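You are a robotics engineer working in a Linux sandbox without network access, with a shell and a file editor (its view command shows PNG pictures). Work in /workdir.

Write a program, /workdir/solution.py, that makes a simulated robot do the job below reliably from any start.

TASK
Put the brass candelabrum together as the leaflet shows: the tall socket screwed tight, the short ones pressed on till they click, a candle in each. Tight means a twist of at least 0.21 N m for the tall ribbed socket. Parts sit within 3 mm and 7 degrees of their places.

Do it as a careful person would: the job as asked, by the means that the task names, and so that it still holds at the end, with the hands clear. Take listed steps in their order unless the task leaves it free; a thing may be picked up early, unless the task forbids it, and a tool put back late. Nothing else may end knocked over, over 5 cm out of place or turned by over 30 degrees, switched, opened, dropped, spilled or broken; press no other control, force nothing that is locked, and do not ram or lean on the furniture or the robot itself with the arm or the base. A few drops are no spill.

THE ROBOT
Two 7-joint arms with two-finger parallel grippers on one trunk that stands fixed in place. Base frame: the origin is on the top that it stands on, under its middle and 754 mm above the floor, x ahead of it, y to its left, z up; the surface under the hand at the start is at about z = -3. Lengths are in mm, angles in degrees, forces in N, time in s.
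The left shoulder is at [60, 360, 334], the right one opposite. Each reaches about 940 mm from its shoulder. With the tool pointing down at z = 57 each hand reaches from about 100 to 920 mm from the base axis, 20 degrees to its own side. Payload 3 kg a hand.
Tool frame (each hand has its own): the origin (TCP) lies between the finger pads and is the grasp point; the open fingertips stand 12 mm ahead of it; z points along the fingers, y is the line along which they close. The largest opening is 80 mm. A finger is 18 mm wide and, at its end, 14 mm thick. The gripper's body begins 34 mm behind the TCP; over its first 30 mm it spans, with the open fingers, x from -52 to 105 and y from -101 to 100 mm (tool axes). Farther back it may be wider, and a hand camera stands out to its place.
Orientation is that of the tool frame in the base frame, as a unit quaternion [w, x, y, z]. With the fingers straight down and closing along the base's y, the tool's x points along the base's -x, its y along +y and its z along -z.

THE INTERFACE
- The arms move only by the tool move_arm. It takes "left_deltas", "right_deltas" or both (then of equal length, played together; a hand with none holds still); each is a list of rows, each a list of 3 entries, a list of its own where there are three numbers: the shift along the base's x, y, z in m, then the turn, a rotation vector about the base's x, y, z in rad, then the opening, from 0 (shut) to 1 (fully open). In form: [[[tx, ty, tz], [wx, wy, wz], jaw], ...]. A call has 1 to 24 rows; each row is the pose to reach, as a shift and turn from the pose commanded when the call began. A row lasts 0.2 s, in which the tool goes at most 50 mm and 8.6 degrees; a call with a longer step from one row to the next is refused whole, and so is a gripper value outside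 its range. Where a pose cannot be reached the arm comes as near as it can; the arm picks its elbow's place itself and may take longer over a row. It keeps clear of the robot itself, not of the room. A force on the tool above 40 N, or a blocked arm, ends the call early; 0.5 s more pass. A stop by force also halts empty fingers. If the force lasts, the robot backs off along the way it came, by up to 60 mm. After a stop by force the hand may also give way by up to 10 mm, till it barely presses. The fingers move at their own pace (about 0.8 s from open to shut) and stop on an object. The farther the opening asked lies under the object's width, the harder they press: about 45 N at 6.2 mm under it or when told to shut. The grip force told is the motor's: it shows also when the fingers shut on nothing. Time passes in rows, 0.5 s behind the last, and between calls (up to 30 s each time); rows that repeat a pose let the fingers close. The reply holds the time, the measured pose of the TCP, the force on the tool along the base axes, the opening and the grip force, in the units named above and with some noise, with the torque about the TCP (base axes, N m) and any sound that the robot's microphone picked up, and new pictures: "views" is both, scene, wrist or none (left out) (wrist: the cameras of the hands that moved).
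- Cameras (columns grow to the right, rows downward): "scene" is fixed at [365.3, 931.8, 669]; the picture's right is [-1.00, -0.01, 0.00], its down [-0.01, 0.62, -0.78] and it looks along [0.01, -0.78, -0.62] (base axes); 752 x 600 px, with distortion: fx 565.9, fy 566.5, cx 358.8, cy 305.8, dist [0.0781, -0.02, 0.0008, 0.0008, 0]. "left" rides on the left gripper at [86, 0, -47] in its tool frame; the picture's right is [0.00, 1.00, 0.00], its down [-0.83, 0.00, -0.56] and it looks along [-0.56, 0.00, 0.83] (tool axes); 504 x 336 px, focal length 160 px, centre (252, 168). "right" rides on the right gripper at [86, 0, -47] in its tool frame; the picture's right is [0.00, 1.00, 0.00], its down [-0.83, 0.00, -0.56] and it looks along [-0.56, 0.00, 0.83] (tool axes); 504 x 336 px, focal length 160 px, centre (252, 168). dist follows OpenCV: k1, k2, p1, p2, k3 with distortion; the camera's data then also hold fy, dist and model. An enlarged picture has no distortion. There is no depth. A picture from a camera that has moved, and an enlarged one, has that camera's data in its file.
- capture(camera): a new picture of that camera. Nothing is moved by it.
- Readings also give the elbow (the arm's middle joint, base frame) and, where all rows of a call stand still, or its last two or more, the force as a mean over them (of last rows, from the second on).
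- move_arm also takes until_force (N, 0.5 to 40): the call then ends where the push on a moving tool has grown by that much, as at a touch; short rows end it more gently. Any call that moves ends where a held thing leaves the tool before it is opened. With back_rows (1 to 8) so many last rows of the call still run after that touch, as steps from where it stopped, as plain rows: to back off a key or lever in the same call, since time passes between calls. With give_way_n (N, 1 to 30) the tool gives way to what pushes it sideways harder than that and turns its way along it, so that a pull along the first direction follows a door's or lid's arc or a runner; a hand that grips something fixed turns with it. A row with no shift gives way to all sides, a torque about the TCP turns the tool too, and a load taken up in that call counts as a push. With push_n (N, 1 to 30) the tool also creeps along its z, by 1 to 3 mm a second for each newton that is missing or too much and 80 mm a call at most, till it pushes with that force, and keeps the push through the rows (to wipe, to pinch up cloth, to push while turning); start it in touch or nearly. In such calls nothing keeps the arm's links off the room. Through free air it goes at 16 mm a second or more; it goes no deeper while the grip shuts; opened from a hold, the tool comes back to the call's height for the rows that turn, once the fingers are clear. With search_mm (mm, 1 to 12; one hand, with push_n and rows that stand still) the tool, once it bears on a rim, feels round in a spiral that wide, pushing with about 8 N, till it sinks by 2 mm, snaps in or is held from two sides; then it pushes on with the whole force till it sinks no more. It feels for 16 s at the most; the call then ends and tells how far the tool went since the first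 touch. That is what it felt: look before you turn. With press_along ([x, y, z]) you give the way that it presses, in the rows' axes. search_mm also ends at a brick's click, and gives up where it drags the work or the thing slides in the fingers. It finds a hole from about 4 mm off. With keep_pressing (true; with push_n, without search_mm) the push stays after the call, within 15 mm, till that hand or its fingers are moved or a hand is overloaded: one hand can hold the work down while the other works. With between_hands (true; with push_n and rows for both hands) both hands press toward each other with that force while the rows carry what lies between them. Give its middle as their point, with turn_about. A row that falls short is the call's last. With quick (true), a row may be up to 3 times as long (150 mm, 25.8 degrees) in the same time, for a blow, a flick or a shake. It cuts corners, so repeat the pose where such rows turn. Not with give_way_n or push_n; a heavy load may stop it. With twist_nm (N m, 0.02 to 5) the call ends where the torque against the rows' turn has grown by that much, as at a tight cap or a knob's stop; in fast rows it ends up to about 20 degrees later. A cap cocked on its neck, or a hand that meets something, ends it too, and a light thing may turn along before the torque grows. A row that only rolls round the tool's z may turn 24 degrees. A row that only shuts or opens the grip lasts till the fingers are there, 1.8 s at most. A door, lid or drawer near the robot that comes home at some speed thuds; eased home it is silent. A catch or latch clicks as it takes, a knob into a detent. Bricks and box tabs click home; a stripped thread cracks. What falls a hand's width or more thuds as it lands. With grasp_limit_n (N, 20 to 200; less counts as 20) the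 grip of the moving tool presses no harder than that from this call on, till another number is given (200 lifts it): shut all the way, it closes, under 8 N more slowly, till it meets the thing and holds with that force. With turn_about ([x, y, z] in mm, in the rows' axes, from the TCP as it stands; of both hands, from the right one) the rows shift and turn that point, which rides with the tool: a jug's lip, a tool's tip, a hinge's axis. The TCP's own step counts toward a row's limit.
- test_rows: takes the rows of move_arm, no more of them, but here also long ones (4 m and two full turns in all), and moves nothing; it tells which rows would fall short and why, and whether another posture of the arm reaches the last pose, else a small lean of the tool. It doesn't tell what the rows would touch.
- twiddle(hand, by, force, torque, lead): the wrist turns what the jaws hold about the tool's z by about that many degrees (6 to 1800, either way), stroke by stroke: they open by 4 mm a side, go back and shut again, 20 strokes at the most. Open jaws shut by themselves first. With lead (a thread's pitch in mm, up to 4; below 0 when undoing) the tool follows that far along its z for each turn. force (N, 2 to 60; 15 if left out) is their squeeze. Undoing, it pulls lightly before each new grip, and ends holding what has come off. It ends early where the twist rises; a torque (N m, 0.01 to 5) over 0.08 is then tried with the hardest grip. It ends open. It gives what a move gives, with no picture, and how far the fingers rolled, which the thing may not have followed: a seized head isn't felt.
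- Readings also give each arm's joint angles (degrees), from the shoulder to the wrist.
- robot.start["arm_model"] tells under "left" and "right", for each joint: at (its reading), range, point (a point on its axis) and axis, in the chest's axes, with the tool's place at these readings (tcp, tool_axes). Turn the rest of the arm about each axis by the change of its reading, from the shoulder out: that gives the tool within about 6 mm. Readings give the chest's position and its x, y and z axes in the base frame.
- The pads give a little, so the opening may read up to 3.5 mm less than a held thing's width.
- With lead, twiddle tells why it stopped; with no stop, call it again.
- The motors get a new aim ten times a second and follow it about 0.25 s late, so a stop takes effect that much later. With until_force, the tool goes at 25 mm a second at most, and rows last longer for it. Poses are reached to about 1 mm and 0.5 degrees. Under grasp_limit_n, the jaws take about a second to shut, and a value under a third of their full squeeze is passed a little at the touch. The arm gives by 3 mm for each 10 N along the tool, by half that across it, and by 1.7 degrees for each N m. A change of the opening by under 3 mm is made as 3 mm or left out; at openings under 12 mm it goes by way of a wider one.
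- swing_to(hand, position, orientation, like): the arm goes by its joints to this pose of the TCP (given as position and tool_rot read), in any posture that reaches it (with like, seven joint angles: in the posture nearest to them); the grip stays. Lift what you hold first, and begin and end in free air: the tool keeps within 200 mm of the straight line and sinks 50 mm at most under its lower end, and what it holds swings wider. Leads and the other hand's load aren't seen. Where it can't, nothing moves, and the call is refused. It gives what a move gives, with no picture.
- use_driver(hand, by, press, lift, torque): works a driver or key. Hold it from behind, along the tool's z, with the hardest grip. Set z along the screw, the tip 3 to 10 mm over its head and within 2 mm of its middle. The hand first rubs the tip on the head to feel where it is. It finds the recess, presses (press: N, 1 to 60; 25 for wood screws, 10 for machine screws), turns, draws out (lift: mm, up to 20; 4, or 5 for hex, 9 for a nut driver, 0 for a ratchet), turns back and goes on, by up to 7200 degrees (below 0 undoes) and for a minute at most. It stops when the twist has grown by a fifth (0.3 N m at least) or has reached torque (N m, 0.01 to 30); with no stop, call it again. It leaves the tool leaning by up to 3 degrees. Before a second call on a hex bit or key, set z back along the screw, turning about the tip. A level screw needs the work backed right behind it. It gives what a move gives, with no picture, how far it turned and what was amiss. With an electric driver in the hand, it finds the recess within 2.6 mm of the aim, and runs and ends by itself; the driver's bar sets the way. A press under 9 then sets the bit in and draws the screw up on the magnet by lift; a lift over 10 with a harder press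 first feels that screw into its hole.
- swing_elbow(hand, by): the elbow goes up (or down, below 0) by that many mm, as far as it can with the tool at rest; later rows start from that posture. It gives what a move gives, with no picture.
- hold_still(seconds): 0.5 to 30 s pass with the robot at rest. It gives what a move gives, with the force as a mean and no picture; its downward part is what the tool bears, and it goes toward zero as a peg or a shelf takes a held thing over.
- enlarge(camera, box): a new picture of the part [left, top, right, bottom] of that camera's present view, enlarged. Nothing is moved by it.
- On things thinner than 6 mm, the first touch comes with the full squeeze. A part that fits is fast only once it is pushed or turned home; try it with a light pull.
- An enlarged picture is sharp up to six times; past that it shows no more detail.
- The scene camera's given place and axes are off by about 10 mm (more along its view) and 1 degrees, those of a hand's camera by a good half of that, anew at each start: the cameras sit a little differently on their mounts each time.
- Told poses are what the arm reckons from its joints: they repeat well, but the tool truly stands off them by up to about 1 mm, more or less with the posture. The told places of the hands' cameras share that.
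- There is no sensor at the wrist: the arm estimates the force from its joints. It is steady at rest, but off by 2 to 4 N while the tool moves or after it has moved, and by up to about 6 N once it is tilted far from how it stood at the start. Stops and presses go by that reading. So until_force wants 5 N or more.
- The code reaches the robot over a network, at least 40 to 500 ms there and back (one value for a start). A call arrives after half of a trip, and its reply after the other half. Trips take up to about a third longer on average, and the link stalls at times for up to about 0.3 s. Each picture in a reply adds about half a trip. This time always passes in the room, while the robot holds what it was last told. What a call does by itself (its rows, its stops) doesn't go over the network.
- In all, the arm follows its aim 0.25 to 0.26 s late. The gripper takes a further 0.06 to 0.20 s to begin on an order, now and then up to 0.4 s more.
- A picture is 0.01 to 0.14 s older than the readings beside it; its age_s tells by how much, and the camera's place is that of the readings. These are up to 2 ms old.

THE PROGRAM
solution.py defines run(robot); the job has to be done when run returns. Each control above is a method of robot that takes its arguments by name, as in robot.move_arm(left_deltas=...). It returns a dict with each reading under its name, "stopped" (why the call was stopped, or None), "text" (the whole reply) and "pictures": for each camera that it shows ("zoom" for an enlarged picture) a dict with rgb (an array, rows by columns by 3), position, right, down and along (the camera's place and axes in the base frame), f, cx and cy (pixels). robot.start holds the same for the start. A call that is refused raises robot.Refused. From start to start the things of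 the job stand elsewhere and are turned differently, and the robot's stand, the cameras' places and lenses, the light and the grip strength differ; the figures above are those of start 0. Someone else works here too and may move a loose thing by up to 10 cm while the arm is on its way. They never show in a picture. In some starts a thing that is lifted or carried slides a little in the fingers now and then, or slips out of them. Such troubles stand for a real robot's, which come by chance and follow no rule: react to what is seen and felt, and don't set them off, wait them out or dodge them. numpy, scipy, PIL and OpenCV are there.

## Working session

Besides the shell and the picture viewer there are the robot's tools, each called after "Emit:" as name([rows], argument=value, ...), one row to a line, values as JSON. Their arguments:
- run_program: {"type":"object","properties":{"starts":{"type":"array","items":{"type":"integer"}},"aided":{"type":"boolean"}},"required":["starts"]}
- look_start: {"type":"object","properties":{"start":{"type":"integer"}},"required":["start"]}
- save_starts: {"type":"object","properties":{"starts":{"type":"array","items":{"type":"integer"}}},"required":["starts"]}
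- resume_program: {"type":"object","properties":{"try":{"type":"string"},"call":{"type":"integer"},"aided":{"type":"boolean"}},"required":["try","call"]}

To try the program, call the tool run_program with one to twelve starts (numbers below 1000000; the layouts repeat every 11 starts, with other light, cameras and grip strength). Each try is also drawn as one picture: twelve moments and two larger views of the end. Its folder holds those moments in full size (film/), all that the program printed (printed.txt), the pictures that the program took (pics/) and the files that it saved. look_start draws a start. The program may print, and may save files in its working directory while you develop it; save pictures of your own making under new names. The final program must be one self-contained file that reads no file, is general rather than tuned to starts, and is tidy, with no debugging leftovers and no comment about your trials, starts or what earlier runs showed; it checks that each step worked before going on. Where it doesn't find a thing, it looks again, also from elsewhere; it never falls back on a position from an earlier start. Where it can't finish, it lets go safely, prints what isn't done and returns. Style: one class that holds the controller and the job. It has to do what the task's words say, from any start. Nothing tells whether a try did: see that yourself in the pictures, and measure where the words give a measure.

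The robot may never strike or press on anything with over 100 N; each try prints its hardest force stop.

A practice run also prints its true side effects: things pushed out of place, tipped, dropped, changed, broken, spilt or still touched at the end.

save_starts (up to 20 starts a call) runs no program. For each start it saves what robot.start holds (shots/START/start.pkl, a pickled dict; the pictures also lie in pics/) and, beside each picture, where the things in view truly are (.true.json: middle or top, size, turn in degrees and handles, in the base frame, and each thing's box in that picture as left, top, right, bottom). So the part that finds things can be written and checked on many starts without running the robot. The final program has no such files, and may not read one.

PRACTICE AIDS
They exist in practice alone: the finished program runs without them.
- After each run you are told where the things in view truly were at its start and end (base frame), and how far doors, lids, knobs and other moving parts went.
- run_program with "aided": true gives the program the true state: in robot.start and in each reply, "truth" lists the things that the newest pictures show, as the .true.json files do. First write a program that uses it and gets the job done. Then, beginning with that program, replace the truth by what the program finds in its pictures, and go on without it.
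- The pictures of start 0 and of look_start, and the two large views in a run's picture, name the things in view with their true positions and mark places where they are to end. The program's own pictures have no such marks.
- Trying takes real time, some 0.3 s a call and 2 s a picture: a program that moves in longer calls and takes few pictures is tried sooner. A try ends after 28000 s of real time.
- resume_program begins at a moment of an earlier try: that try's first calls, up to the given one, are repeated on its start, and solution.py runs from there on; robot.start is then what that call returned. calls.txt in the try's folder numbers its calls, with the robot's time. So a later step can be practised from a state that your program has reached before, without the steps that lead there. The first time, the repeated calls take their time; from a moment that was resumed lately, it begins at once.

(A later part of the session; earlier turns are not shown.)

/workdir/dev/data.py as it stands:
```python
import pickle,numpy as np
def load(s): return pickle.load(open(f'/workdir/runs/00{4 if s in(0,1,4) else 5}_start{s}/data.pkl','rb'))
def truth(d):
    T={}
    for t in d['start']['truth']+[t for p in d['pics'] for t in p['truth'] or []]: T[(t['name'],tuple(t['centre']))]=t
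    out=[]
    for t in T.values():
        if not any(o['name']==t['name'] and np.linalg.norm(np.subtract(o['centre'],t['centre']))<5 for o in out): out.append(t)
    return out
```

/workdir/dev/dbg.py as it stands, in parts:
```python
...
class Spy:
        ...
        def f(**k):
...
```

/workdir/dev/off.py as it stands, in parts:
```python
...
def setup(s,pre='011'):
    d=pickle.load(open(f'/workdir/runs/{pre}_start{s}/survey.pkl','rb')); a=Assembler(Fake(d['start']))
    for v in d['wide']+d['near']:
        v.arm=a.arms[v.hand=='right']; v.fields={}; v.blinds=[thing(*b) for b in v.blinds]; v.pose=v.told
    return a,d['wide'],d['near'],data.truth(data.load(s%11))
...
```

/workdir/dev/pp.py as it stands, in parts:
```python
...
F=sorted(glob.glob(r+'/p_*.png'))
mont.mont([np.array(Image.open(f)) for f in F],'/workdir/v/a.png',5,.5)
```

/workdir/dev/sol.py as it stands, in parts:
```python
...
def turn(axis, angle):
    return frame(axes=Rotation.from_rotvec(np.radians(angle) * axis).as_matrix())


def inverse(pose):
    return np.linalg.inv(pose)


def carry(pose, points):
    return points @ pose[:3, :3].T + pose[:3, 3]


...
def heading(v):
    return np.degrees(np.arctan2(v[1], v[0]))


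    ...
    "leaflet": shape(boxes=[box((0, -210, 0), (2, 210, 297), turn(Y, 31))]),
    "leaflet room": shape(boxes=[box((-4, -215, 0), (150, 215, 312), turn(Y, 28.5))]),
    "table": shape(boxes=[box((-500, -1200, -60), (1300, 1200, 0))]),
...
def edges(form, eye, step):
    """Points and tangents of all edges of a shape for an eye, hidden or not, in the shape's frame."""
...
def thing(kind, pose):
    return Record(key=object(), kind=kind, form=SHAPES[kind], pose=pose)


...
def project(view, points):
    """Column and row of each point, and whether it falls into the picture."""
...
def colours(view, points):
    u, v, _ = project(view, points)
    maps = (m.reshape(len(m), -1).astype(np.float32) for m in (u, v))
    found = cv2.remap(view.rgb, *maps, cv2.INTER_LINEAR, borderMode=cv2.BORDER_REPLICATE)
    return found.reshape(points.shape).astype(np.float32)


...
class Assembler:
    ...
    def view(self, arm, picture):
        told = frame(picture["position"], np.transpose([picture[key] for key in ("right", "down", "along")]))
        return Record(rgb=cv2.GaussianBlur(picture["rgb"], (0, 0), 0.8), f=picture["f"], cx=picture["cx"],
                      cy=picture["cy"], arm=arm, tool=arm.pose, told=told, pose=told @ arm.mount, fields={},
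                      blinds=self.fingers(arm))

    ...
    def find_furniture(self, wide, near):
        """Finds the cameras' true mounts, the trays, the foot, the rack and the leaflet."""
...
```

```bash
cd /workdir; cat src/k_job.py; cat build.py; ls dev
```

```text
    # --------------------------------------------------------------------------------- job

    def fetch(self, seat):
        """Gets a part into a hand so that it can be set onto the seat, and gives that arm."""
        kind, targets = seat.kind, seat.targets
        for _ in range(10):
            for place in WORK_AREA[0] + lattice((1, 2, 0), 1)[::2] * (150, 230, 0):
                if not any(item.kind == kind for item in self.loose):
                    self.review(place, (200, 200, 0))
            items = [item for item in self.loose if item.kind == kind]
            items = [item for item in items if is_on(item, seat)] or items
            if not items:
                raise RuntimeError(f"no {kind} is in sight")
            for variants in (1, 25):
                direct = self.plans(items, targets, 0.7 * np.arange(len(targets)), PARTS[kind].lean, variants)
                plan = self.take(plan for plan in direct if plan.cost < 16)
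                if not plan:
                    plans = self.plans(items, *self.stopovers(kind, targets), variants=variants)
                    plans += [plan for plan in direct if plan.cost >= 16]
                    plan = self.take(sorted(plans, key=lambda plan: plan.cost))
                if any(plan is each for each in direct):
                    return plan.arm
                if plan:
                    self.set_down(plan.arm, plan.goals)
                    break
            else:
                others, item = self.in_the_way(items)
                if not (others and self.clear_away(others, [middle(item)]) or self.drag(items)):
                    self.forget(*items)
                    raise RuntimeError(f"no {kind} can be grasped")
        raise RuntimeError(f"the {kind} cannot be got into the hand the right way round")

    def clear_away(self, items, avoid=()):
        """Moves one of the parts to a free spot, away from the places to avoid; tells whether it could."""
        items = [item for item in items if item.kind == items[0].kind]
        plan = self.take(self.plans(items, *self.stopovers(items[0].kind, avoid=avoid), variants=5))
        if plan:
            self.set_down(plan.arm, plan.goals)
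        return bool(plan)

    def aim(self, arm, seat):
        """Brings the held part just over its seat, by what the camera shows of both; gives the pose to lower it to."""
        near = tip_of(seat) - 10 * Z, 32
        target, first = self.bring(arm, seat.targets, tip_of(seat))
        views = [first] + self.glances(arm, near[0], 80)
        self.measure_grip(arm)
        for view, aside in product(views, (-1.5, 1.5)):
            view.blinds.append(thing(seat.kind, view.tool @ frame(aside * Y + X) @ arm.grip))
        group = [thing(item.kind, item.pose) for item in self.built]
        guide = group[self.built.index(seat.guide)]
        score = fit(group, views, (), (5, 2), (3, 3, 1), within=near)
        log("aim %.2f" % score, (guide.pose - seat.guide.pose)[:3, 3])  #D
        score = max(score, fit([guide], views, group, (1.5, 1), (1, 1, 0.5), within=(tip_of(seat), 20)))
        shift = (guide.pose - seat.guide.pose)[:3, 3]
        log("aim %.2f" % score, shift)  #D
        show("aim " + seat.kind, views, group, (), near)  #D
        if score < 0.4:
            raise RuntimeError(f"the place for the {seat.kind} is not where it was")
        return shifted(target, shift)

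    def insert(self, arm, seat):
        """Lowers the held part onto its seat; a socket stops a little higher, where its thread or catch begins."""
        for attempt in range(3):
            target = self.aim(arm, seat)
            tool, depth = target @ inverse(arm.grip), tip_of(seat)[2] - target[2, 3]
            for over, step in ((7, 3), (3, 1)):
                self.glide(arm, shifted(tool, (depth + over) * Z), step)
            log("off", twist_between(tool, arm.pose) * np.repeat((1, 57.3), 3))  #D
            if self.glide(arm, shifted(tool, -Z), 2, until_force=7) and 12 < apart(arm.pose, tool) < depth - 35:
                self.glide(arm, shifted(tool, -Z), 2, until_force=7)
            log("end", twist_between(tool, arm.pose) * np.repeat((1, 57.3), 3))  #D
            deep = tool[2, 3] + max(4, depth - (2.5 if "socket" in seat.kind else 35))
            if (attempt or seat.kind == "arm") and arm.pose[2, 3] > deep:
                self.feel_in(arm)
            if arm.pose[2, 3] < deep:
                return
        raise RuntimeError(f"the {seat.kind} does not go onto its seat")

    def feel_in(self, arm):
        """Works a part that bears on a rim or a corner into its place."""
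        down = dict(push_n=8, press_along=DOWN)
        self.play(arm, [arm.pose] * 4, search_mm=4, **down)
        if arm.held.kind == "arm":
            part = arm.pose @ arm.grip
            self.play(arm, [part @ turn(Z, 6 * np.sin(i * np.pi / 12)) @ inverse(arm.grip) for i in range(24)], **down)

    def screw(self, seat, item):
        """Screws a socket down till it bears more than the twist asked for; gives the arm that did it."""
        plan = next(filter(self.reach, self.plans([item], seat.targets, lean=0)), None)
        if not plan:
            raise RuntimeError("the tall socket cannot be reached on its seat")
        arm, hold, seat.caught = plan.arm, plan.arm.pose[:3, 3] - 3 * Z, True
        for _ in range(10):
            reply = self.read(self.robot.twiddle(hand=arm.name, by=540, force=12, torque=1.2 * TIGHT, lead=PITCH))
            arm.jaw = arm.opening
            self.glide(arm, pointing(hold, heading(-arm.pose[:3, 0]), 0), 2)
            if reply["stopped"] and self.borne_twist(arm) > 1.1 * TIGHT:
                return arm
        raise RuntimeError("the tall socket does not get tight")

    def borne_twist(self, arm):
        """Turns the socket slowly on by a few degrees, and gives the twist that this took."""
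        self.set_jaw(arm, 0)
        twists = [arm.torque[2]]
        for _ in range(6):
            self.play(arm, [arm.pose @ turn(Z, 1)] * 3)
            twists.append(arm.torque[2])
        self.free_fingers(arm)
        log("twists", np.array(twists), arm.torque[2])  #D
        return np.mean(twists[-3:]) - (twists[0] + arm.torque[2]) / 2

    def free_fingers(self, arm):
        """Opens the fingers; a pad that clings to the socket holds them back, and gives in to a light, steady pull."""
        self.set_jaw(arm, arm.opening + 10)
        for _ in range(60):
            if arm.opening < arm.jaw - 1:
                self.play(arm, [arm.pose] * 6, push_n=12, press_along=Z.tolist())

    def press(self, seat, item):
        """Presses on a socket's rim, harder and harder, till it clicks and is home; gives the arm that did it."""
        plans = self.touches(item, carry(item.pose, item.form.height * Z), (0, -6, 6, -12, 12), 0 * Z)
        plan = next(filter(self.reach, sorted(plans, key=lambda plan: plan.cost + abs(plan.way.lean))), None)
        if not plan:
            raise RuntimeError("the short socket cannot be reached on its seat")
        arm, least = plan.arm, 30 if seat.caught else 22
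        self.glide(arm, frame(arm.pose[:3, 3] - 3 * Z, plan.tool[:3, :3]), 0.7, until_force=5)
        for force in (10, 14, 18, 22, 26, 30, 30, 30):
            self.play(arm, [arm.pose] * 6, push_n=force, press_along=DOWN)
            if seat.caught and force >= least:
                break
        else:
            self.glide(arm, shifted(arm.pose, -4 * Z), 0.3, until_force=5)
        self.play(arm, [arm.pose] * 6, push_n=3, press_along=DOWN)
        self.glide(arm, shifted(arm.pose, 20 * Z), 5)
        if not seat.caught:
            raise RuntimeError("the short socket does not click")
        return arm

    def occupant(self, seat, views, others):
        """The part as the views show it on a seat, or stuck on its way there, with its score."""
        yaws = (0, -4, 4) if seat.kind == "arm" else (0,)
        guesses = [thing(seat.kind, shifted(seat.pose, rise * Z) @ turn(Z, yaw))
                   for rise in np.arange(0, seat.depth + 4, 4) for yaw in yaws]
        for guess in guesses:
            guess.score = fit([guess], views, others, (4, 3, 2, 1), (2, 2, 1.5), (4, 4, 3))
        best = max(guesses, key=lambda guess: guess.score + 0.03 * (apart(guess.pose, seat.pose) < 3))
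        log("check", seat.kind, "%.2f" % best.score, twist_between(seat.pose, best.pose) * np.repeat((1, 57.3), 3))  #D
        show("check " + seat.kind, views, [best], others)  #D
        return best

    def inspect(self, seat, arm=None):
        """Looks whether a seat holds its part, first with this arm from where it is; one that sits amiss is loose."""
        there = [item for item in self.loose if is_on(item, seat)]
        self.built += [seat] * (seat not in self.built)
        sight = middle(seat), 2 * seat.form.half.max() + 50
        seen, sits = [], False
        for views in chain([self.glances(arm, *sight)] if arm else [], self.close_ups(*sight)):
            part = self.occupant(seat, views, self.screens(seat, *there))
            if part.score > 0.47:
                seen.append(part)
                level = angle_between(part.pose[:3, 2], Z) < (3.5 if "socket" in seat.kind else 6)
                sits = level and apart(part.pose, seat.pose) < 6 and abs(part.pose[2, 3] - seat.pose[2, 3]) < 3
            if sits:
                break
        self.loose = [item for item in self.loose if item not in there]
        if sits and (seat.fast or "socket" not in seat.kind):
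            return True
        self.built.remove(seat)
        self.loose += sorted(seen, key=lambda part: part.score)[-1:]
        seat.caught, seat.fast = seat.caught and bool(seen), False
        return False

    def add(self, seat):
        """Sets a part onto a seat, fastens it if it is a socket, and looks whether it sits."""
        save(self, seat.kind)  #D
        if not all([self.inspect(other) for other in seat.after]):
            raise RuntimeError(f"a {seat.after[0].kind} has moved from its place")
        seat.pose = seat.guide.pose @ seat.offset
        seat.targets = [shifted(seat.pose, short * Z) for short in np.arange(0, np.clip(seat.depth - 35, 1, 60), 5)]
        there = [item for item in self.loose if is_on(item, seat)]
        seat.caught = seat.caught and bool(there) and "socket" in seat.kind
        if not seat.caught:
            arm, self.seat = self.fetch(seat), seat
            self.insert(arm, seat)
            there = [self.let_go(arm)]
        if "socket" in seat.kind:
            self.seat = seat
            arm, seat.fast = (self.screw if seat.kind == "tall socket" else self.press)(seat, there[0]), True
        sits, self.seat = self.inspect(seat, arm), None
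        if not sits:
            raise RuntimeError(f"the {seat.kind} does not sit in its place")

    def fill(self, seats):
        for seat in seats:
            if seat not in self.built:
                self.add(seat)

    def recover(self, place):
        """Empties the hands after a mishap at a place, and looks anew: there, and all over if a part is missing."""
        if self.seat and self.seat not in self.built:
            self.built.append(self.seat)  # its part may have landed on it
        self.draw_back()
        if np.linalg.norm((place - self.foot.pose[:3, 3])[:2]) < 180:
            self.find_foot()
        self.empty_hands()
        if self.seat:
            self.inspect(self.seat)
            self.seat = None
        self.review(place)
        if self.missing():
            self.review(*WORK_AREA, [view for arm in self.arms for view in self.overlook(arm, STATIONS)])

    def persist(self, step, *arguments):
        """Does a step of the job, and after a mishap again, for as long as the job gets on."""
        failures, place = [], None
        while True:
            try:
                if place is not None:
                    self.recover(place)
                    place = None
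                return step(*arguments)
            except (RuntimeError, self.robot.Refused):
                log("TROUBLE", sys.exc_info()[1])  #D
                save(self, "trouble")  #D
                failures.append(len(self.built))
                if failures.count(failures[-1]) == TRIES:
                    raise
                self.tried.append(min(self.arms, key=lambda arm: arm.resting).pose)
                place = self.tried[-1][:3, 3] if place is None else place

    def move_work(self, pose):
        """Notes a new pose of the foot, with all that is on it."""
        motion = pose @ inverse(self.foot.pose)
        for item in self.built + [item for item in self.loose if self.seat and is_on(item, self.seat)]:
            item.pose = motion @ item.pose

    def find_foot(self):
        """Looks whether the work still stands where it did, and finds it anew if not."""
        foot = thing("foot", self.foot.pose)
        views = self.look_around(middle(foot), 300)
        best_matches([foot], views, (), lattice((130, 130, 0), 4), 4)
        score = fit([foot], views, (), (6, 3, 1.5), (4, 4, 0.5))
        log("foot %.2f" % score, (foot.pose - self.foot.pose)[:3, 3])  #D
        if score > 0.35 and apart(foot.pose, self.foot.pose) > 3:
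            self.move_work(foot.pose)
            branch = next((item for item in self.built if item.kind == "arm" and item is not self.seat), None)
            if branch:
                yaws = np.arange(-44, 45)
                scores = [match([thing("arm", branch.pose @ turn(Z, yaw))], views, (), Z[None] * 0, 2) for yaw in yaws]
                self.move_work(foot.pose @ turn(Z, yaws[np.argmax(scores)]))
            else:
                self.find_square()

    def find_square(self):
        """Finds how the foot's square stem is turned, from close by."""
        arm, near, yaws = self.arms[0], (carry(self.foot.pose, 148 * Z), 30), []
        for side in (-30, 0, 30, 60):
            tool = pointing((0, 0, 0), side, 0)
            if self.travel(arm, shifted(tool, near[0] - carry(tool, np.array((25, 0, 70))))):
                views = [self.look(arm, near[0], 50)]
                guesses = [thing("foot", frame(self.foot.pose[:3, 3]) @ turn(Z, yaw)) for yaw in range(0, 90, 10)]
                for guess in guesses:
                    guess.score = fit([guess], views, (), (3, 1, 0.6, 0.6), (2, 2, 1), (0, 0, 8), near)
                best = max(guesses, key=lambda guess: guess.score)
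                if best.score < 0.5:
                    raise RuntimeError("the foot is not where it was")
                yaws.append(heading(best.pose[:3, 0]))
                show("square", views, [best], (), near)  #D
        log("square", np.array(yaws))  #D
        if not yaws:
            raise RuntimeError("the foot's stem cannot be looked at")
        mean = np.angle(np.exp(4j * np.radians(yaws)).sum(), deg=True) / 4
        self.foot.pose = frame(self.foot.pose[:3, 3]) @ turn(Z, mean + np.median((yaws - mean + 45) % 90 - 45))

    def find_pegs(self, branches):
        """Finds how the arms have come to lie within their play on the stem."""
        views = sum(islice(self.close_ups(middle(branches[0]), 260), 2), [])
        for branch in branches:
            guesses = [thing("arm", branch.pose @ turn(Z, yaw)) for yaw in (0, -2, 2, -4, 4)]
            others = [item for item in self.built if item is not branch]
            best = max(guesses, key=lambda guess: fit([guess], views, others, (3, 2, 1), (2, 2, 1), (0, 0, 2)))
            log("pegs", twist_between(branch.pose, best.pose) * np.repeat((1, 57.3), 3))  #D
            branch.pose = frame(branch.pose[:3, 3], best.pose[:3, :3])
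        show("pegs", views, branches, self.built)  #D

    def make_room(self):
        """Moves away the parts that could no longer be grasped once the arms are on."""
        crown = [thing("arm", self.foot.pose @ frame(z * Z) @ turn(Z, yaw)) for z, yaw in ((100, 0), (116, 90))]
        crown += [thing(kind, branch.pose @ frame((x, 0, 18))) for branch in crown for x in (-100, 100)
                  for kind in ("pan", "short socket")]
        for item in list(self.loose):
            if item.kind not in ("column", "arm") and np.linalg.norm((item.pose - self.foot.pose)[:2, 3]) < 230:
                self.built += crown
                cost = min(self.stances(arm, item.kind, [item.pose], grips(item.kind), [item])[1].min()
                           for arm in self.arms)
                del self.built[-len(crown):]
                if cost > 15:
                    log("make room", item.kind, middle(item), cost)  #D
                    self.clear_away([item])

    def build(self):
        """The steps of the leaflet, in its order."""
        stack = (("column", 30, 0), ("arm", 100, 0), ("arm", 116, 90), ("ball", 132, 0), ("pan", 162, 0),
                 ("tall socket", 165, 0))
        stem = [make_seat(kind, self.foot, frame(z * Z) @ turn(Z, yaw), 175 - z) for kind, z, yaw in stack]
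        pans = [make_seat("pan", branch, frame((x, 0, 16)), 13.5) for branch in stem[1:3] for x in (-100, 100)]
        sockets = [make_seat("short socket", pan.guide, shifted(pan.offset, 3 * Z), 10.5, [pan]) for pan in pans]
        candles = [make_seat("candle", cup, frame((cup.form.height - CUP) * Z), CUP) for cup in sockets + stem[-1:]]
        candles[0].after = sockets  # the jolt of one click can tip a socket that clicked before
        self.persist(self.find_square)
        self.persist(self.fill, stem[:1])
        self.persist(self.make_room)
        self.persist(self.fill, stem)
        self.persist(self.find_pegs, stem[1:3])
        self.persist(self.fill, pans + sockets + candles)
        for candle in candles:
            self.persist(self.inspect, candle)
        self.persist(self.fill, candles)

    def run(self):
        try:
            self.survey()
            self.build()
        except (RuntimeError, self.robot.Refused) as trouble:
            log(traceback.format_exc())  #D
            done = [item.kind for item in self.built if item is not self.seat]
            left = [f"{part.count - done.count(kind)} x {kind}" for kind, part in PARTS.items()
                    if done.count(kind) < part.count]
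            print(f"Not finished: {trouble}. Not in place: {', '.join(left) or 'nothing that is known'}.")
        for step in [self.draw_back, self.empty_hands] + [partial(self.rest, arm) for arm in self.arms]:
            with suppress(RuntimeError, self.robot.Refused):
                step()


def run(robot):
    return guarded(lambda: Assembler(Spy(robot)).run())  #D
    Assembler(robot).run()
import glob,sys,re
s=''.join(open(f).read() for f in sorted(glob.glob('/workdir/src/[a-y]_*.py'))).rstrip()+'\n'
open('/workdir/dev/sol.py','w').write(s+'\n\ndef log(*a): print(*a)\ndef show(*a,**k): pass\nsave=show\n')
if sys.argv[1:]:
    for extra in sys.argv[1:]: s+='\n\n'+open(extra).read()
else: s=re.sub(r'.*#D\n','',s)
open('/workdir/solution.py','w').write(s)
cal.py
cal2.py
cal3.py
data.py
dbg.py
dv.py
ed.py
fing.py
h1.py
ikid.py
ld.py
lg.py
meas.py
off.py
orth.py
p1.py
p2.py
pp.py
pv.py
q1.py
q2.py
q3.py
q4.py
q5.py
q6.py
sl.sh
sol.py
st.py
t1.py
t10.py
t2.py
t20.py
t3.py
t4.py
t5.py
t6.py
t7.py
t8.py
t9.py
t_survey.py
t_x.py
top.py
top2.py
tr.sh
u1.py
u2.py
u3.py
var.py
why.py
x.py
```

```bash
cd /workdir; python3 build.py dev/dbg.py; cat dev/dbg.py dev/st.py dev/t6.py dev/t20.py dev/ed.py dev/t_x.py; ls runs | tail -30
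```

```text
import pickle, time, os, sys, traceback
np.set_printoptions(precision=2, suppress=True, linewidth=250, legacy="1.25")
_L = open('log.txt', 'w'); _N = [0, 0.0, 0]
def log(*a): print('[%d t%.0f c%.0f]' % (_N[0], _N[1], time.process_time()), *a, file=_L, flush=True)
def bare(v): return Record(**{k: x for k, x in vars(v).items() if k not in ('arm', 'fields', 'blinds')}, hand=v.arm.name, blinds=[(b.kind, b.pose) for b in v.blinds])
def show(tag, views, group, others=(), within=None):
    os.makedirs('dbg', exist_ok=True); ims = []
    for view in views:
        im = np.clip(view.rgb * 1.3, 0, 255).astype(np.uint8)
        for it in group:
            s = scan_edges(it, view, list(others) + list(group), 1.0, within)
            if not s: continue
            u, v, _ = project(view, s.points)
            for a, b, c in zip(u, v, support(s)): cv2.circle(im, (int(a * 16), int(b * 16)), 14, (0, 255, 0) if c > .4 else (255, 0, 255), -1, cv2.LINE_AA, 4)
        ims.append(im)
    if not ims: return
    h = max(i.shape[0] for i in ims); _N[2] += 1
    name = 'dbg/%04d_%03d_%s' % (_N[0], _N[2], tag.replace(' ', '_'))
    cv2.imwrite(name + '.jpg', np.hstack([np.pad(i, ((0, h - len(i)), (0, 0), (0, 0))) for i in ims])[..., ::-1])
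    if h < 400: pickle.dump(dict(views=[Record(**dict(vars(bare(v)), rgb=cv2.imencode('.jpg', v.rgb, [1, 97])[1])) for v in views], group=[(t.kind, t.pose) for t in group], others=[(t.kind, t.pose) for t in others], within=within), open(name + '.pkl', 'wb'))
class Spy:
    def __init__(s, r): s.r = r; s.start = r.start; s.Refused = r.Refused; s.truth = r.start.get('truth')
    def __getattr__(s, name):
        def f(**k):
            try: r = getattr(s.r, name)(**k)
            except s.Refused as e: log('REFUSED', name, e); raise
            finally: _N[0] += 1
            _N[1] = r.get('time_s', _N[1])
            e = {a: str(b).split('; the commanded')[0].replace('the force on the tool changed by as much as was asked', 'touch') for a, b in r.items() if not a.startswith(('left_', 'right_', 'chest')) and a not in ('text', 'truth', 'pictures', 'time_s') and not a.startswith('stopped in') and 'times;' not in a and 'allow' not in a and a != 'stops so far' and b is not None}
            h = k.get('hand') or ('left' if 'left_deltas' in k else 'right')
            if h + '_position' in r:
                rows = k.get(h + '_deltas', [])
                log('  .', name[:7], h[0], len(rows), {a: b for a, b in k.items() if 'deltas' not in a and a != 'hand'} or '', r[h + '_position'], 'F', r[h + '_force'], 'T', r[h + '_ft_torque'], 'o', r[h + '_opening'], r[h + '_grasp_force'], np.round(r[h + '_joint angles']).astype(int), e or '')
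            elif name == 'test_rows' and any('short' in a for a in e): log('  . test', str(e)[:200])
            return r
        return f
log({k: v for k, v in os.environ.items() if 'THREADS' in k})
def save(a, tag):
    os.makedirs('state', exist_ok=True); log('=====', tag)
    pickle.dump({k: v for k, v in vars(a).items() if k != 'robot'}, open('state/%04d.pkl' % _N[0], 'wb'))
def restore(robot, pattern):
    import glob
    j = np.r_[robot.start['left_joint angles'], robot.start['right_joint angles']]
    S = [(f, pickle.load(open(f, 'rb'))) for f in glob.glob('/workdir/runs/%s.pkl' % pattern)]
    f, d = min(S, key=lambda s: np.abs(np.r_[s[1]['arms'][0].joints, s[1]['arms'][1].joints] - j).sum())
    a = Assembler.__new__(Assembler); a.seat = None; a.tried = []; a.searched = []; vars(a).update(d); a.robot = Spy(robot); a.read(robot.start); log('restored', f); _N[0] = int(f[-8:-4])
    for i in a.things(): i.form = SHAPES[i.kind]
    return a
def guarded(f):
    try: f()
    except Exception as e: log(traceback.format_exc()); raise SystemExit(repr(e))
from ld import *
import re
class Dry:
    class Refused(Exception): pass
    def test_rows(s,**k): return {'text':''}
def state(run,n):
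    d=pickle.load(open(f'/workdir/runs/{run}/state/{n:04d}.pkl','rb'))
    a=Assembler.__new__(Assembler); vars(a).update(d); a.robot=Dry()
    for i in a.things(): i.form=SHAPES[i.kind]
    return a
def moves(run):
    out={}
    for l in open(f'/workdir/runs/{run}/log.txt'):
        m=re.match(r'\[(\d+) .*?\]   \. \S+ (\w) \d+ (\{.*?\} )? ?(\[[^\]]*\]) F .* o (\S+) \S+ \[([^\]]*)\]',l)
        if m: out[int(m[1])]=(m[2],np.array(eval(m[4])),float(m[5]),np.array(m[6].split(),float))
    return out
def posed(a,mv):
    arm=a.arms[mv[0]=='r']; p=kinematics(arm.model,mv[3][None])[2][0]; p[:3,3]=mv[1]; return arm,p
def put(a,mv):
    arm,p=posed(a,mv); arm.pose=p; arm.joints=mv[3]; arm.opening=arm.jaw=mv[2]; return arm
from off import *
sol.log=lambda*a:0
for s in map(int,sys.argv[1:]):
    a,W,N,T=setup(s); t=time.time(); a.find_furniture(W,N); a.close_ups=lambda *k: iter(()); a.search(W,*WORK_AREA)
    P=[(x,min(a.loose,key=lambda i:np.linalg.norm(middle(i)-x['centre']))) for x in T if 'foot' not in x['name']]
    err=[np.linalg.norm(middle(i)-x['centre']) for x,i in P]
    print(s,'%.0fs'%(time.time()-t),'missing',a.missing(),'maxerr %.1f'%max(err),'scores',np.sort([i.score for i in a.loose if i.kind!='candle'])[:4],[(i.kind[:5],round(angle_between(i.pose[:3,2],Z)),x['tilt']) for x,i in P if abs(angle_between(i.pose[:3,2],Z)-x['tilt'])>1.5])
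    for v in W: v.fields={}

from st import *
import sys
a=state('039_start48',636)
print([(i.kind,middle(i).round().tolist()) for i in a.loose if i.kind!='candle'])
def why(arm,t,item,ig=()):
    balls=hand_balls(0); c=placed(balls,t[None])[0]
    g=[((room(c,[o],60)-balls[:,3]).min(),o.kind) for o in a.things(item) if o.kind not in ig]
    if min(g)[0]<=1: return min(g)[1].split()[-1][:2]
    j,sp=postures(arm.model,t[None])
    if sp[0]<=2: return 'J '
    return '++' if np.isfinite(a.ease(arm,t[None],balls,[item])[0]) else 'A '
for item in [i for i in a.loose if i.kind=='pan']:
    b=np.array((60,360*np.sign(middle(item)[1]),middle(item)[2])); step=unit(middle(item)-b); print(item.pose[:3,2].round(2),heading(step))
    top=middle(item)+4.5*Z+17*step+17*Z*(-item.pose[:3,2]@step)
    for arm in a.arms:
        print(arm.name)
        for tilt in (-39,-36,-33,-30,48,51,54,57,60,65,70):
            row=[]
            for dy in range(-60,61,15):
                t=pointing(top,heading(step)+dy+180*(tilt<0),tilt)@frame((9*np.sign(tilt),0,-12))
                w=[why(arm,m,item) for m in (t,t@frame(-25*Z),frame(35*step-5*Z)@t)]
                row.append(next((x+str(k) for k,x in enumerate(w) if x!='++'),'+++'))
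            print('%4d'%tilt,*row)
def sub(f,a,b,n=1):
    f='/workdir/src/'+[x for x in __import__('os').listdir('/workdir/src') if x.startswith(f)][0]
    s=open(f).read(); assert a in s,(f,a); open(f,'w').write(s.replace(a,b) if n==0 else s.replace(a,b,n))
def run(robot):
    a = Assembler(robot)
    import re
    base = np.array((60, -360, 0)); out = unit(np.array((68, 88, 0.)))
    def go():
      for arm in a.arms:
        for jaw in (0, 60):
          arm.jaw = jaw
          for tilt in (-70, -50, -30, 0, 30, 50, 70):
            res = []
            for dy in (-40, -20, 0, 20, 40):
                yaw = heading(out) + dy + (180 if tilt >= 0 else 0)
                t = pointing((0, 0, 0), yaw, tilt)
                if t[:3, 2] @ out > 0.01: t = pointing((0, 0, 0), yaw + 180, tilt)
                rs = np.arange(164, 104, -3)
                poses = [shifted(t, base + 330 * out + 250 * Z), shifted(t, base + 250 * out + 60 * Z)] + [shifted(t, base + r * out + 15 * Z) for r in rs]
                r = robot.test_rows(**a.rows(arm, poses))
                k = [v for key, v in r.items() if 'would fall short' in key]
                if k:
                    n = int(re.search(r'row (\d+)', k[0])[1]) - 3
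                    res.append(('%d' % rs[n] if n >= 0 else 'x') + ('b' if "robot's body" in k[0] else 'o'))
                    if dy == 0 and tilt in (-30, 50) and not jaw: log('R', k[0][-260:])
                else: res.append('ok')
            log('R', arm.name, jaw, tilt, res)
    guarded(go)
027_start26
027_start28
027_start30
027_start31
027_start32
027_start38
027_start40
028_start28
029_start28
030_start28
031_start40
032_start24
033_start24
034_start24
034_start28
035_start28
036_start28
037_start28
038_start28
039_start44
039_start46
039_start47
039_start48
039_start49
039_start50
039_start51
039_start52
039_start53
039_start54
040_start48
```

```bash
cd /workdir; cat dev/off.py dev/ld.py; ls runs | head -60; cat dev/lg.py; python3 dev/lg.py 039_start54 0 110 | grep -v identify | cut -c1-220 | tail -70
```

```text
import os; os.environ["OPENBLAS_NUM_THREADS"]="1"
import sys,time; sys.path.insert(0,'/workdir/dev'); sys.path.insert(0,'/workdir')
from meas import *
import data
class Fake:
    def __init__(s,start): s.start=start
def setup(s,pre='011'):
    d=pickle.load(open(f'/workdir/runs/{pre}_start{s}/survey.pkl','rb')); a=Assembler(Fake(d['start']))
    for v in d['wide']+d['near']:
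        v.arm=a.arms[v.hand=='right']; v.fields={}; v.blinds=[thing(*b) for b in v.blinds]; v.pose=v.told
    return a,d['wide'],d['near'],data.truth(data.load(s%11))
def furnished(s):
    a,W,T=pickle.load(open(f'/workdir/v/F{s}.pkl','rb'))
    a.tried=[];a.searched=[];a.seat=None; return a,W,T
from off import *
import glob
def ld(run,pat):
    for f in sorted(glob.glob(f'/workdir/runs/{run}/dbg/*{pat}*.pkl')):
        d=pickle.load(open(f,'rb'))
        for v in d['views']: v.rgb=cv2.imdecode(v.rgb,1); v.fields={}; v.blinds=[thing(*b) for b in v.blinds]
        yield f[14:-4],d['views'],[thing(*g) for g in d['group']],[thing(*g) for g in d['others']],d['within']
002_start6
003_start6
004_start0
004_start1
004_start4
005_start10
005_start2
005_start3
005_start5
005_start6
005_start7
005_start8
005_start9
006_start8
007_start8
008_start8
009_start8
010_start0
011_start0
011_start1
011_start10
011_start2
011_start3
011_start4
011_start5
011_start6
011_start7
011_start8
011_start9
012_start2
012_start5
012_start8
013_start2
014_start2
014_start5
014_start8
015_start8
016_start8
017_start22
017_start23
017_start24
017_start25
017_start26
017_start27
017_start28
017_start29
017_start30
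017_start31
017_start32
018_start8
019_start22
020_start22
021_start22
022_start22
023_start22
024_start22
025_start22
025_start23
025_start24
025_start25
import sys,re
r,a,b=sys.argv[1],int(sys.argv[2]),int(sys.argv[3]); mv=len(sys.argv)>4
for l in open(f'/workdir/runs/{r}/log.txt'):
    m=re.match(r'\[(\d+) t\d+ c\d+\] (.*)',l)
    if m and a<=int(m[1])<=b and (mv or not m[2].startswith('  .')):
        t=m[2].replace('  . move_ar ','.').replace('stopped in ','').replace("'stopped': ",'').replace(" hand out of reach, approached as far as the arm can",' SHORT').replace("'",'').replace(', ',' ')
        if mv and sys.argv[4]!='t': t=re.sub(r' T \[.*?\]','',t)
        print(m[1],re.sub(' +',' ',t)[:260])
0 {OPENBLAS_NUM_THREADS: 1 OMP_NUM_THREADS: 1}
63 coarse mount [ 0.03 -3.74 -7.35]
63 coarse mount [-2.83 -3.27 1.14]
63 coarse [(0.6090983805251143 array([339.18 394.1 -4.1 ]) -14.131421799152026) (0.662373781851858 array([ 200.37 -158.36 -3.45]) -14.211716139160082) (0.44714476732494396 array([261.85 119.26 -3.31]) -8.81860359588902)]
72 doubt [239. 453. 14.71] 0.83
72 accepted
81 doubt [251. 648. 4.71] 0.82
92 doubt [ 227. -237. 15.42] 0.79
92 accepted
103 doubt [443. 363. 14.71] 0.77
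103 accepted
```

```bash
cd /workdir; python3 dev/lg.py 039_start54 104 175 m | grep -v identify | cut -c1-260; ls runs/039_start54/dbg | head -30
```

```text
105 .l 6 [335.1 324.4 150.3] F [-2.0 1.8 0.2] o 40.0 0.0 [ 7 -9 6 158 -9 60 -11] 
107 .l 3 [351.1 352.4 150.5] F [-2.7 1.4 -1.0] o 40.0 0.1 [ 4 -8 4 156 -12 60 -14] 
110 .l 6 [319.0 296.9 150.0] F [-2.4 3.0 0.4] o 40.0 0.1 [ 9 -11 8 160 -6 61 -9] 
112 .l 3 [335.8 324.9 150.2] F [-2.8 0.8 -1.9] o 40.0 0.1 [ 7 -9 6 158 -9 60 -12] 
112 doubt [305. 342. 14.71] 0.75
112 accepted
114 .l 9 [346.7 446.2 150.4] F [1.7 -0.3 -3.1] o 40.0 0.0 [-10 -6 -10 154 5 61 7] 
116 .l 3 [330.7 473.3 150.7] F [1.3 -2.6 -1.1] o 40.0 0.0 [-12 -7 -12 155 2 61 5] 
119 .l 6 [363.0 418.1 150.4] F [1.4 0.6 -0.8] o 40.0 0.0 [ -7 -5 -8 153 8 61 10] 
121 .l 3 [346.0 446.5 150.7] F [0.1 0.9 -1.9] o 40.0 0.2 [-10 -6 -10 154 5 61 7] 
121 doubt [317. 429. 14.71] 0.74
121 accepted
123 .l 10 [514.0 255.2 167.0] F [-0.8 0.4 -1.7] o 40.0 0.0 [ 7 4 6 140 -3 41 -14] 
125 .l 3 [529.6 284.2 167.3] F [-1.6 0.9 -2.1] o 40.0 0.0 [ 5 5 5 138 -3 41 -18] 
128 .l 6 [497.7 227.2 166.8] F [-0.7 0.6 -2.3] o 40.0 0.1 [ 9 3 8 142 -2 40 -11] 
130 .l 3 [513.8 255.4 166.9] F [0.3 0.1 -0.3] o 40.0 0.1 [ 7 4 6 140 -3 41 -14] 
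130 doubt [473. 279. 4.71] 0.60
132 .l 6 [591.9 417.4 167.4] F [0.5 -0.1 -0.8] o 40.0 0.1 [ -3 14 -4 126 0 45 -6] 
134 .l 3 [591.6 448.7 167.2] F [-0.1 -0.4 -0.1] o 40.0 0.0 [ -5 14 -5 126 0 45 -10] 
137 .l 6 [591.3 385.1 167.7] F [-1.0 1.3 -1.0] o 40.0 0.1 [ 0 13 -2 127 0 45 -3] 
139 .l 3 [592.3 417.5 167.9] F [-1.3 1.5 -1.6] o 40.0 0.0 [ -3 14 -4 126 0 45 -6] 
139 doubt [545. 417. 4.71] 0.57
141 .l 12 [431.1 660.1 419.7] F [-0.2 1.1 -0.7] o 40.0 0.1 [-19 -16 -18 122 -5 73 5] 
143 .r 21 [366.4 -114.1 151.1] F [1.3 -0.1 2.2] o 40.0 0.1 [ 21 6 12 139 16 62 21] 
145 .r 3 [366.7 -82.5 151.1] F [1.0 -0.8 2.5] o 40.0 0.0 [ 22 8 13 136 17 62 24] 
148 .r 6 [366.7 -145.7 151.4] F [0.4 0.0 0.8] o 40.0 0.1 [ 19 4 10 142 16 62 18] 
150 .r 3 [366.0 -114.0 151.3] F [2.1 -1.0 2.0] o 40.0 0.1 [ 20 6 12 140 16 62 21] 
150 doubt [ 332. -114. 15.42] 0.52
152 .r 9 [358.5 -47.8 150.7] F [0.6 -0.6 1.1] o 40.0 0.1 [ 29 14 20 128 -11 69 -4] 
154 .r 3 [330.3 -32.6 150.5] F [-1.3 -0.5 2.5] o 40.0 0.1 [ 31 14 21 129 -9 69 -1] 
157 .r 6 [386.6 -63.6 151.0] F [-0.5 1.6 2.0] o 40.0 0.1 [ 28 15 18 126 -12 70 -6] 
159 .r 3 [358.8 -47.5 150.6] F [2.2 -0.8 2.9] o 40.0 0.0 [ 29 14 20 128 -11 69 -4] 
159 doubt [341. -78. 15.42] 0.51
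161 .r 20 [489.1 -382.1 207.2] F [-0.2 -0.5 8.2] o 40.0 0.1 [ 11 -8 -18 148 20 42 -113] {row 20 (right hand): the force on the tool passed its limit at 58 N (the readings are from after the stop)}
161 TROUBLE row 20 (right hand): the force on the tool passed its limit at 58 N (the readings are from after the stop); the commanded pose is now the measured one
161 ===== trouble
162 .r 3 [488.2 -386.9 226.4] F [1.0 0.5 1.6] o 40.0 0.1 [ 10 -11 -18 148 18 45 -111] 
164 .r 5 [491.7 -390.5 204.0] F [-0.6 -1.5 7.3] o 40.0 0.1 [ 9 -9 -17 152 25 34 -96] {row 5 (right hand): the force on the tool passed its limit at 56 N (the readings are from after the stop)}
164 TROUBLE row 5 (right hand): the force on the tool passed its limit at 56 N (the readings are from after the stop); the commanded pose is now the measured one
164 ===== trouble
165 .r 3 [488.9 -395.8 223.4] F [0.0 1.5 0.5] o 40.0 0.1 [ 8 -12 -16 152 21 37 -93] 
167 .r 12 [603.5 -448.9 169.8] F [0.2 0.0 1.8] o 40.0 0.0 [ 3 21 -14 114 11 60 -168] 
175 .r 24 [520.6 -414.0 213.9] F [-0.1 -0.3 2.7] o 40.0 0.1 [ 11 7 -25 128 23 69 -3] 
0063_001_furniture.jpg
0072_002_doubt.jpg
0072_002_doubt.pkl
0081_003_doubt.jpg
0081_003_doubt.pkl
0092_004_doubt.jpg
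0092_004_doubt.pkl
0103_005_doubt.jpg
0103_005_doubt.pkl
0112_006_doubt.jpg
0112_006_doubt.pkl
0121_007_doubt.jpg
0121_007_doubt.pkl
0130_008_doubt.jpg
0130_008_doubt.pkl
0139_009_doubt.jpg
0139_009_doubt.pkl
0150_010_doubt.jpg
0150_010_doubt.pkl
0159_011_doubt.jpg
0159_011_doubt.pkl
0190_012_review.jpg
0257_013_doubt.jpg
0257_013_doubt.pkl
0266_014_review.jpg
0269_015_square.jpg
0269_015_square.pkl
0272_016_square.jpg
0272_016_square.pkl
0276_017_square.jpg
```

```bash
cd /workdir/dev; cat > t21.py <<'E'
from off import *
sol.log=lambda*a:0
import sys
def draw(im,view,item,col):
    p,_=edges(item.form,carry(inverse(item.pose),view.pose[:3,3]),4); p=carry(item.pose,p)
    u,v,ok=project(view,p)
    for a,b in zip(u[ok],v[ok]): cv2.circle(im,(int(a),int(b)),2,col,-1)
for s in map(int,sys.argv[1:]):
    a,W,N,T=setup(s); a.find_furniture(W,N)
    L=[f for f in a.fixtures if f.kind=='leaflet room'][0]
    t0,t1=a.trays
    mid=(t0.pose+t1.pose)[:3,3]/2
    print(s,L.pose[:3,3].round(),round(heading(L.pose[:3,0])),'trays',[ (t.pose[:3,3].round().tolist(),round(heading(t.pose[:3,0]))) for t in a.trays],'rel foot',((L.pose[:3,3]-a.foot.pose[:3,3])@t0.pose[:3,:3]).round(),'rel mid',((L.pose[:3,3]-mid)@t0.pose[:3,:3]).round())
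    ims=[]
    for v in W:
        im=np.clip(v.rgb*1.2,0,255).astype(np.uint8); draw(im,v,thing('leaflet',L.pose),(255,0,0)); ims.append(cv2.resize(im,None,fx=.5,fy=.5,interpolation=cv2.INTER_AREA))
    cv2.imwrite(f'/workdir/v/leaf{s}.png',np.vstack([np.hstack([ims[i],ims[i+3]]) for i in range(3)])[...,::-1])
E
python3 t21.py 10 0 1 2 3 4 5 6 7 8 9
```

```text
10 [425. -61.   2.] -18 trays [([338.0, 394.0, -2.0], -14), ([200.0, -158.0, -2.0], -14)] rel foot [ 202. -135.    5.] rel mid [ 194. -136.    4.]
0 [523. -71.  -4.] -22 trays [([346.0, 374.0, -3.0], -9), ([265.0, -188.0, -4.0], -10)] rel foot [ 170. -151.   -0.] rel mid [ 240. -129.   -0.]
1 [497. -36.  -6.] -16 trays [([335.0, 403.0, -5.0], -9), ([258.0, -164.0, -5.0], -8)] rel foot [297. -93.  -1.] rel mid [ 222. -122.   -1.]
2 [489. -24.  -6.] -5 trays [([341.0, 374.0, -5.0], -5), ([292.0, -194.0, -5.0], -5)] rel foot [264. -94.  -0.] rel mid [182. -99.  -0.]
3 [508. -20.  -3.] -12 trays [([315.0, 390.0, -8.0], -1), ([309.0, -179.0, -8.0], -1)] rel foot [ 213. -133.    5.] rel mid [ 198. -124.    5.]
4 [520. -82.  -8.] 1 trays [([308.0, 298.0, -7.0], 0), ([334.0, -268.0, -7.0], 0)] rel foot [279. -90.  -1.] rel mid [198. -99.  -1.]
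5 [ 470. -142.    3.] -10 trays [([375.0, 380.0, -3.0], -12), ([254.0, -167.0, -3.0], -12)] rel foot [ 150. -192.    7.] rel mid [ 206. -210.    7.]
6 [515.  13.  -8.] 4 trays [([291.0, 390.0, -5.0], 1), ([299.0, -179.0, -5.0], 1)] rel foot [ 284. -110.   -2.] rel mid [219. -96.  -2.]
7 [507.  10.  -8.] 0 trays [([276.0, 409.0, -6.0], -1), ([270.0, -161.0, -7.0], -1)] rel foot [ 258. -126.   -1.] rel mid [ 236. -111.   -2.]
8 [529.  24.  -2.] -3 trays [([317.0, 421.0, -2.0], -6), ([260.0, -146.0, -2.0], -6)] rel foot [274. -58.   0.] rel mid [250. -89.  -0.]
9 [495.   7.   3.] 1 trays [([331.0, 427.0, -3.0], -5), ([277.0, -140.0, -3.0], -5)] rel foot [ 129. -133.    7.] rel mid [ 203. -117.    7.]
```

View /workdir/v/leaf10.png

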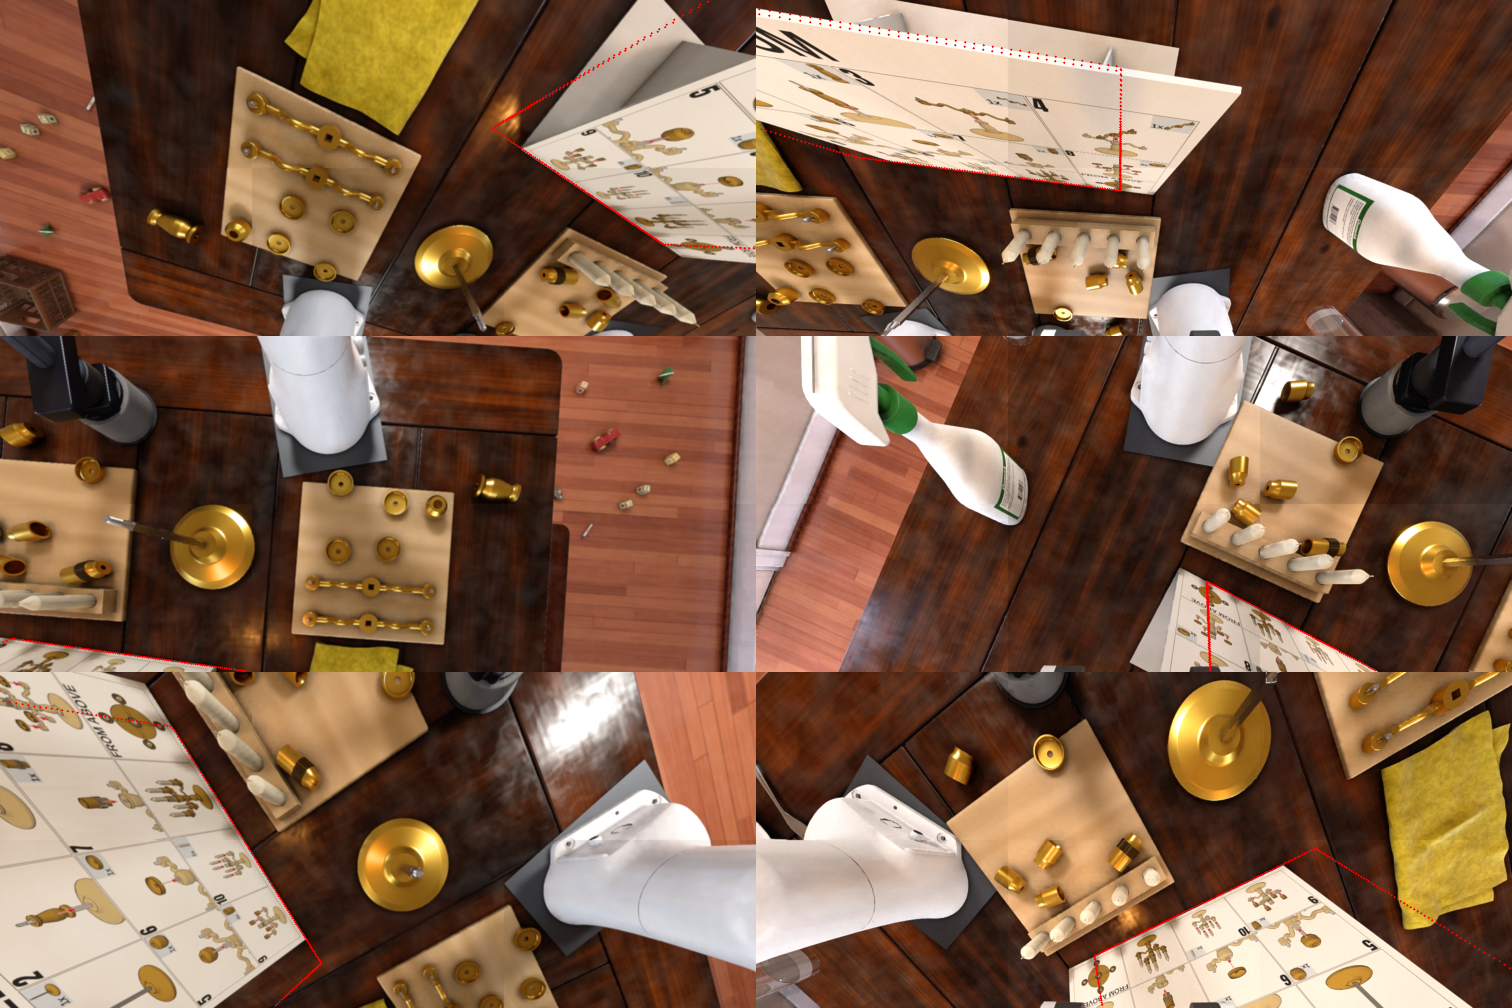

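```bash
cd /workdir/dev; cat > t22.py <<'E'
from off import *
sol.log=lambda*a:0
import sys
# ortho view of the sheet's plane
ims=[]
for s in map(int,sys.argv[1:]):
    a,W,N,T=setup(s); a.find_furniture(W,N)
    L=[f for f in a.fixtures if f.kind=='leaflet room'][0]
    for v in W: v.fields={}
    pickle.dump((a,W,T),open(f'/workdir/v/G{s}.pkl','wb'))
    yy,zz=np.meshgrid(np.arange(300,-300,-1.6),np.arange(340,-30,-1.6))
    P=carry(L.pose@turn(Y,31),np.stack([0*yy,yy,zz],-1))
    acc=[];
    for v in W:
        ok=project(v,P)[2]; c=colours(v,P); c[~ok]=np.nan
        if (v.pose[:3,3]-L.pose[:3,3])@(L.pose@turn(Y,31))[:3,0]<-100: acc.append(c)
    im=np.nan_to_num(np.nanmean(acc,0)).astype(np.uint8).copy()
    cv2.rectangle(im,(int(90/1.6),int(43/1.6)),(int(510/1.6),int(340/1.6)),(255,0,0),1); cv2.putText(im,str(s),(3,20),0,.7,(0,255,0),2)
    ims.append(im)
ims+=[0*ims[0]]*(-len(ims)%4)
cv2.imwrite('/workdir/v/a.png',np.vstack([np.hstack(ims[i:i+4]) for i in range(0,len(ims),4)])[...,::-1])
E
python3 t22.py 0 1 2 3 4 5 6 7 8 9 10 2>&1 | grep -v -i warn | tail
```

```text
  im=np.nan_to_num(np.nanmean(acc,0)).astype(np.uint8).copy()
```

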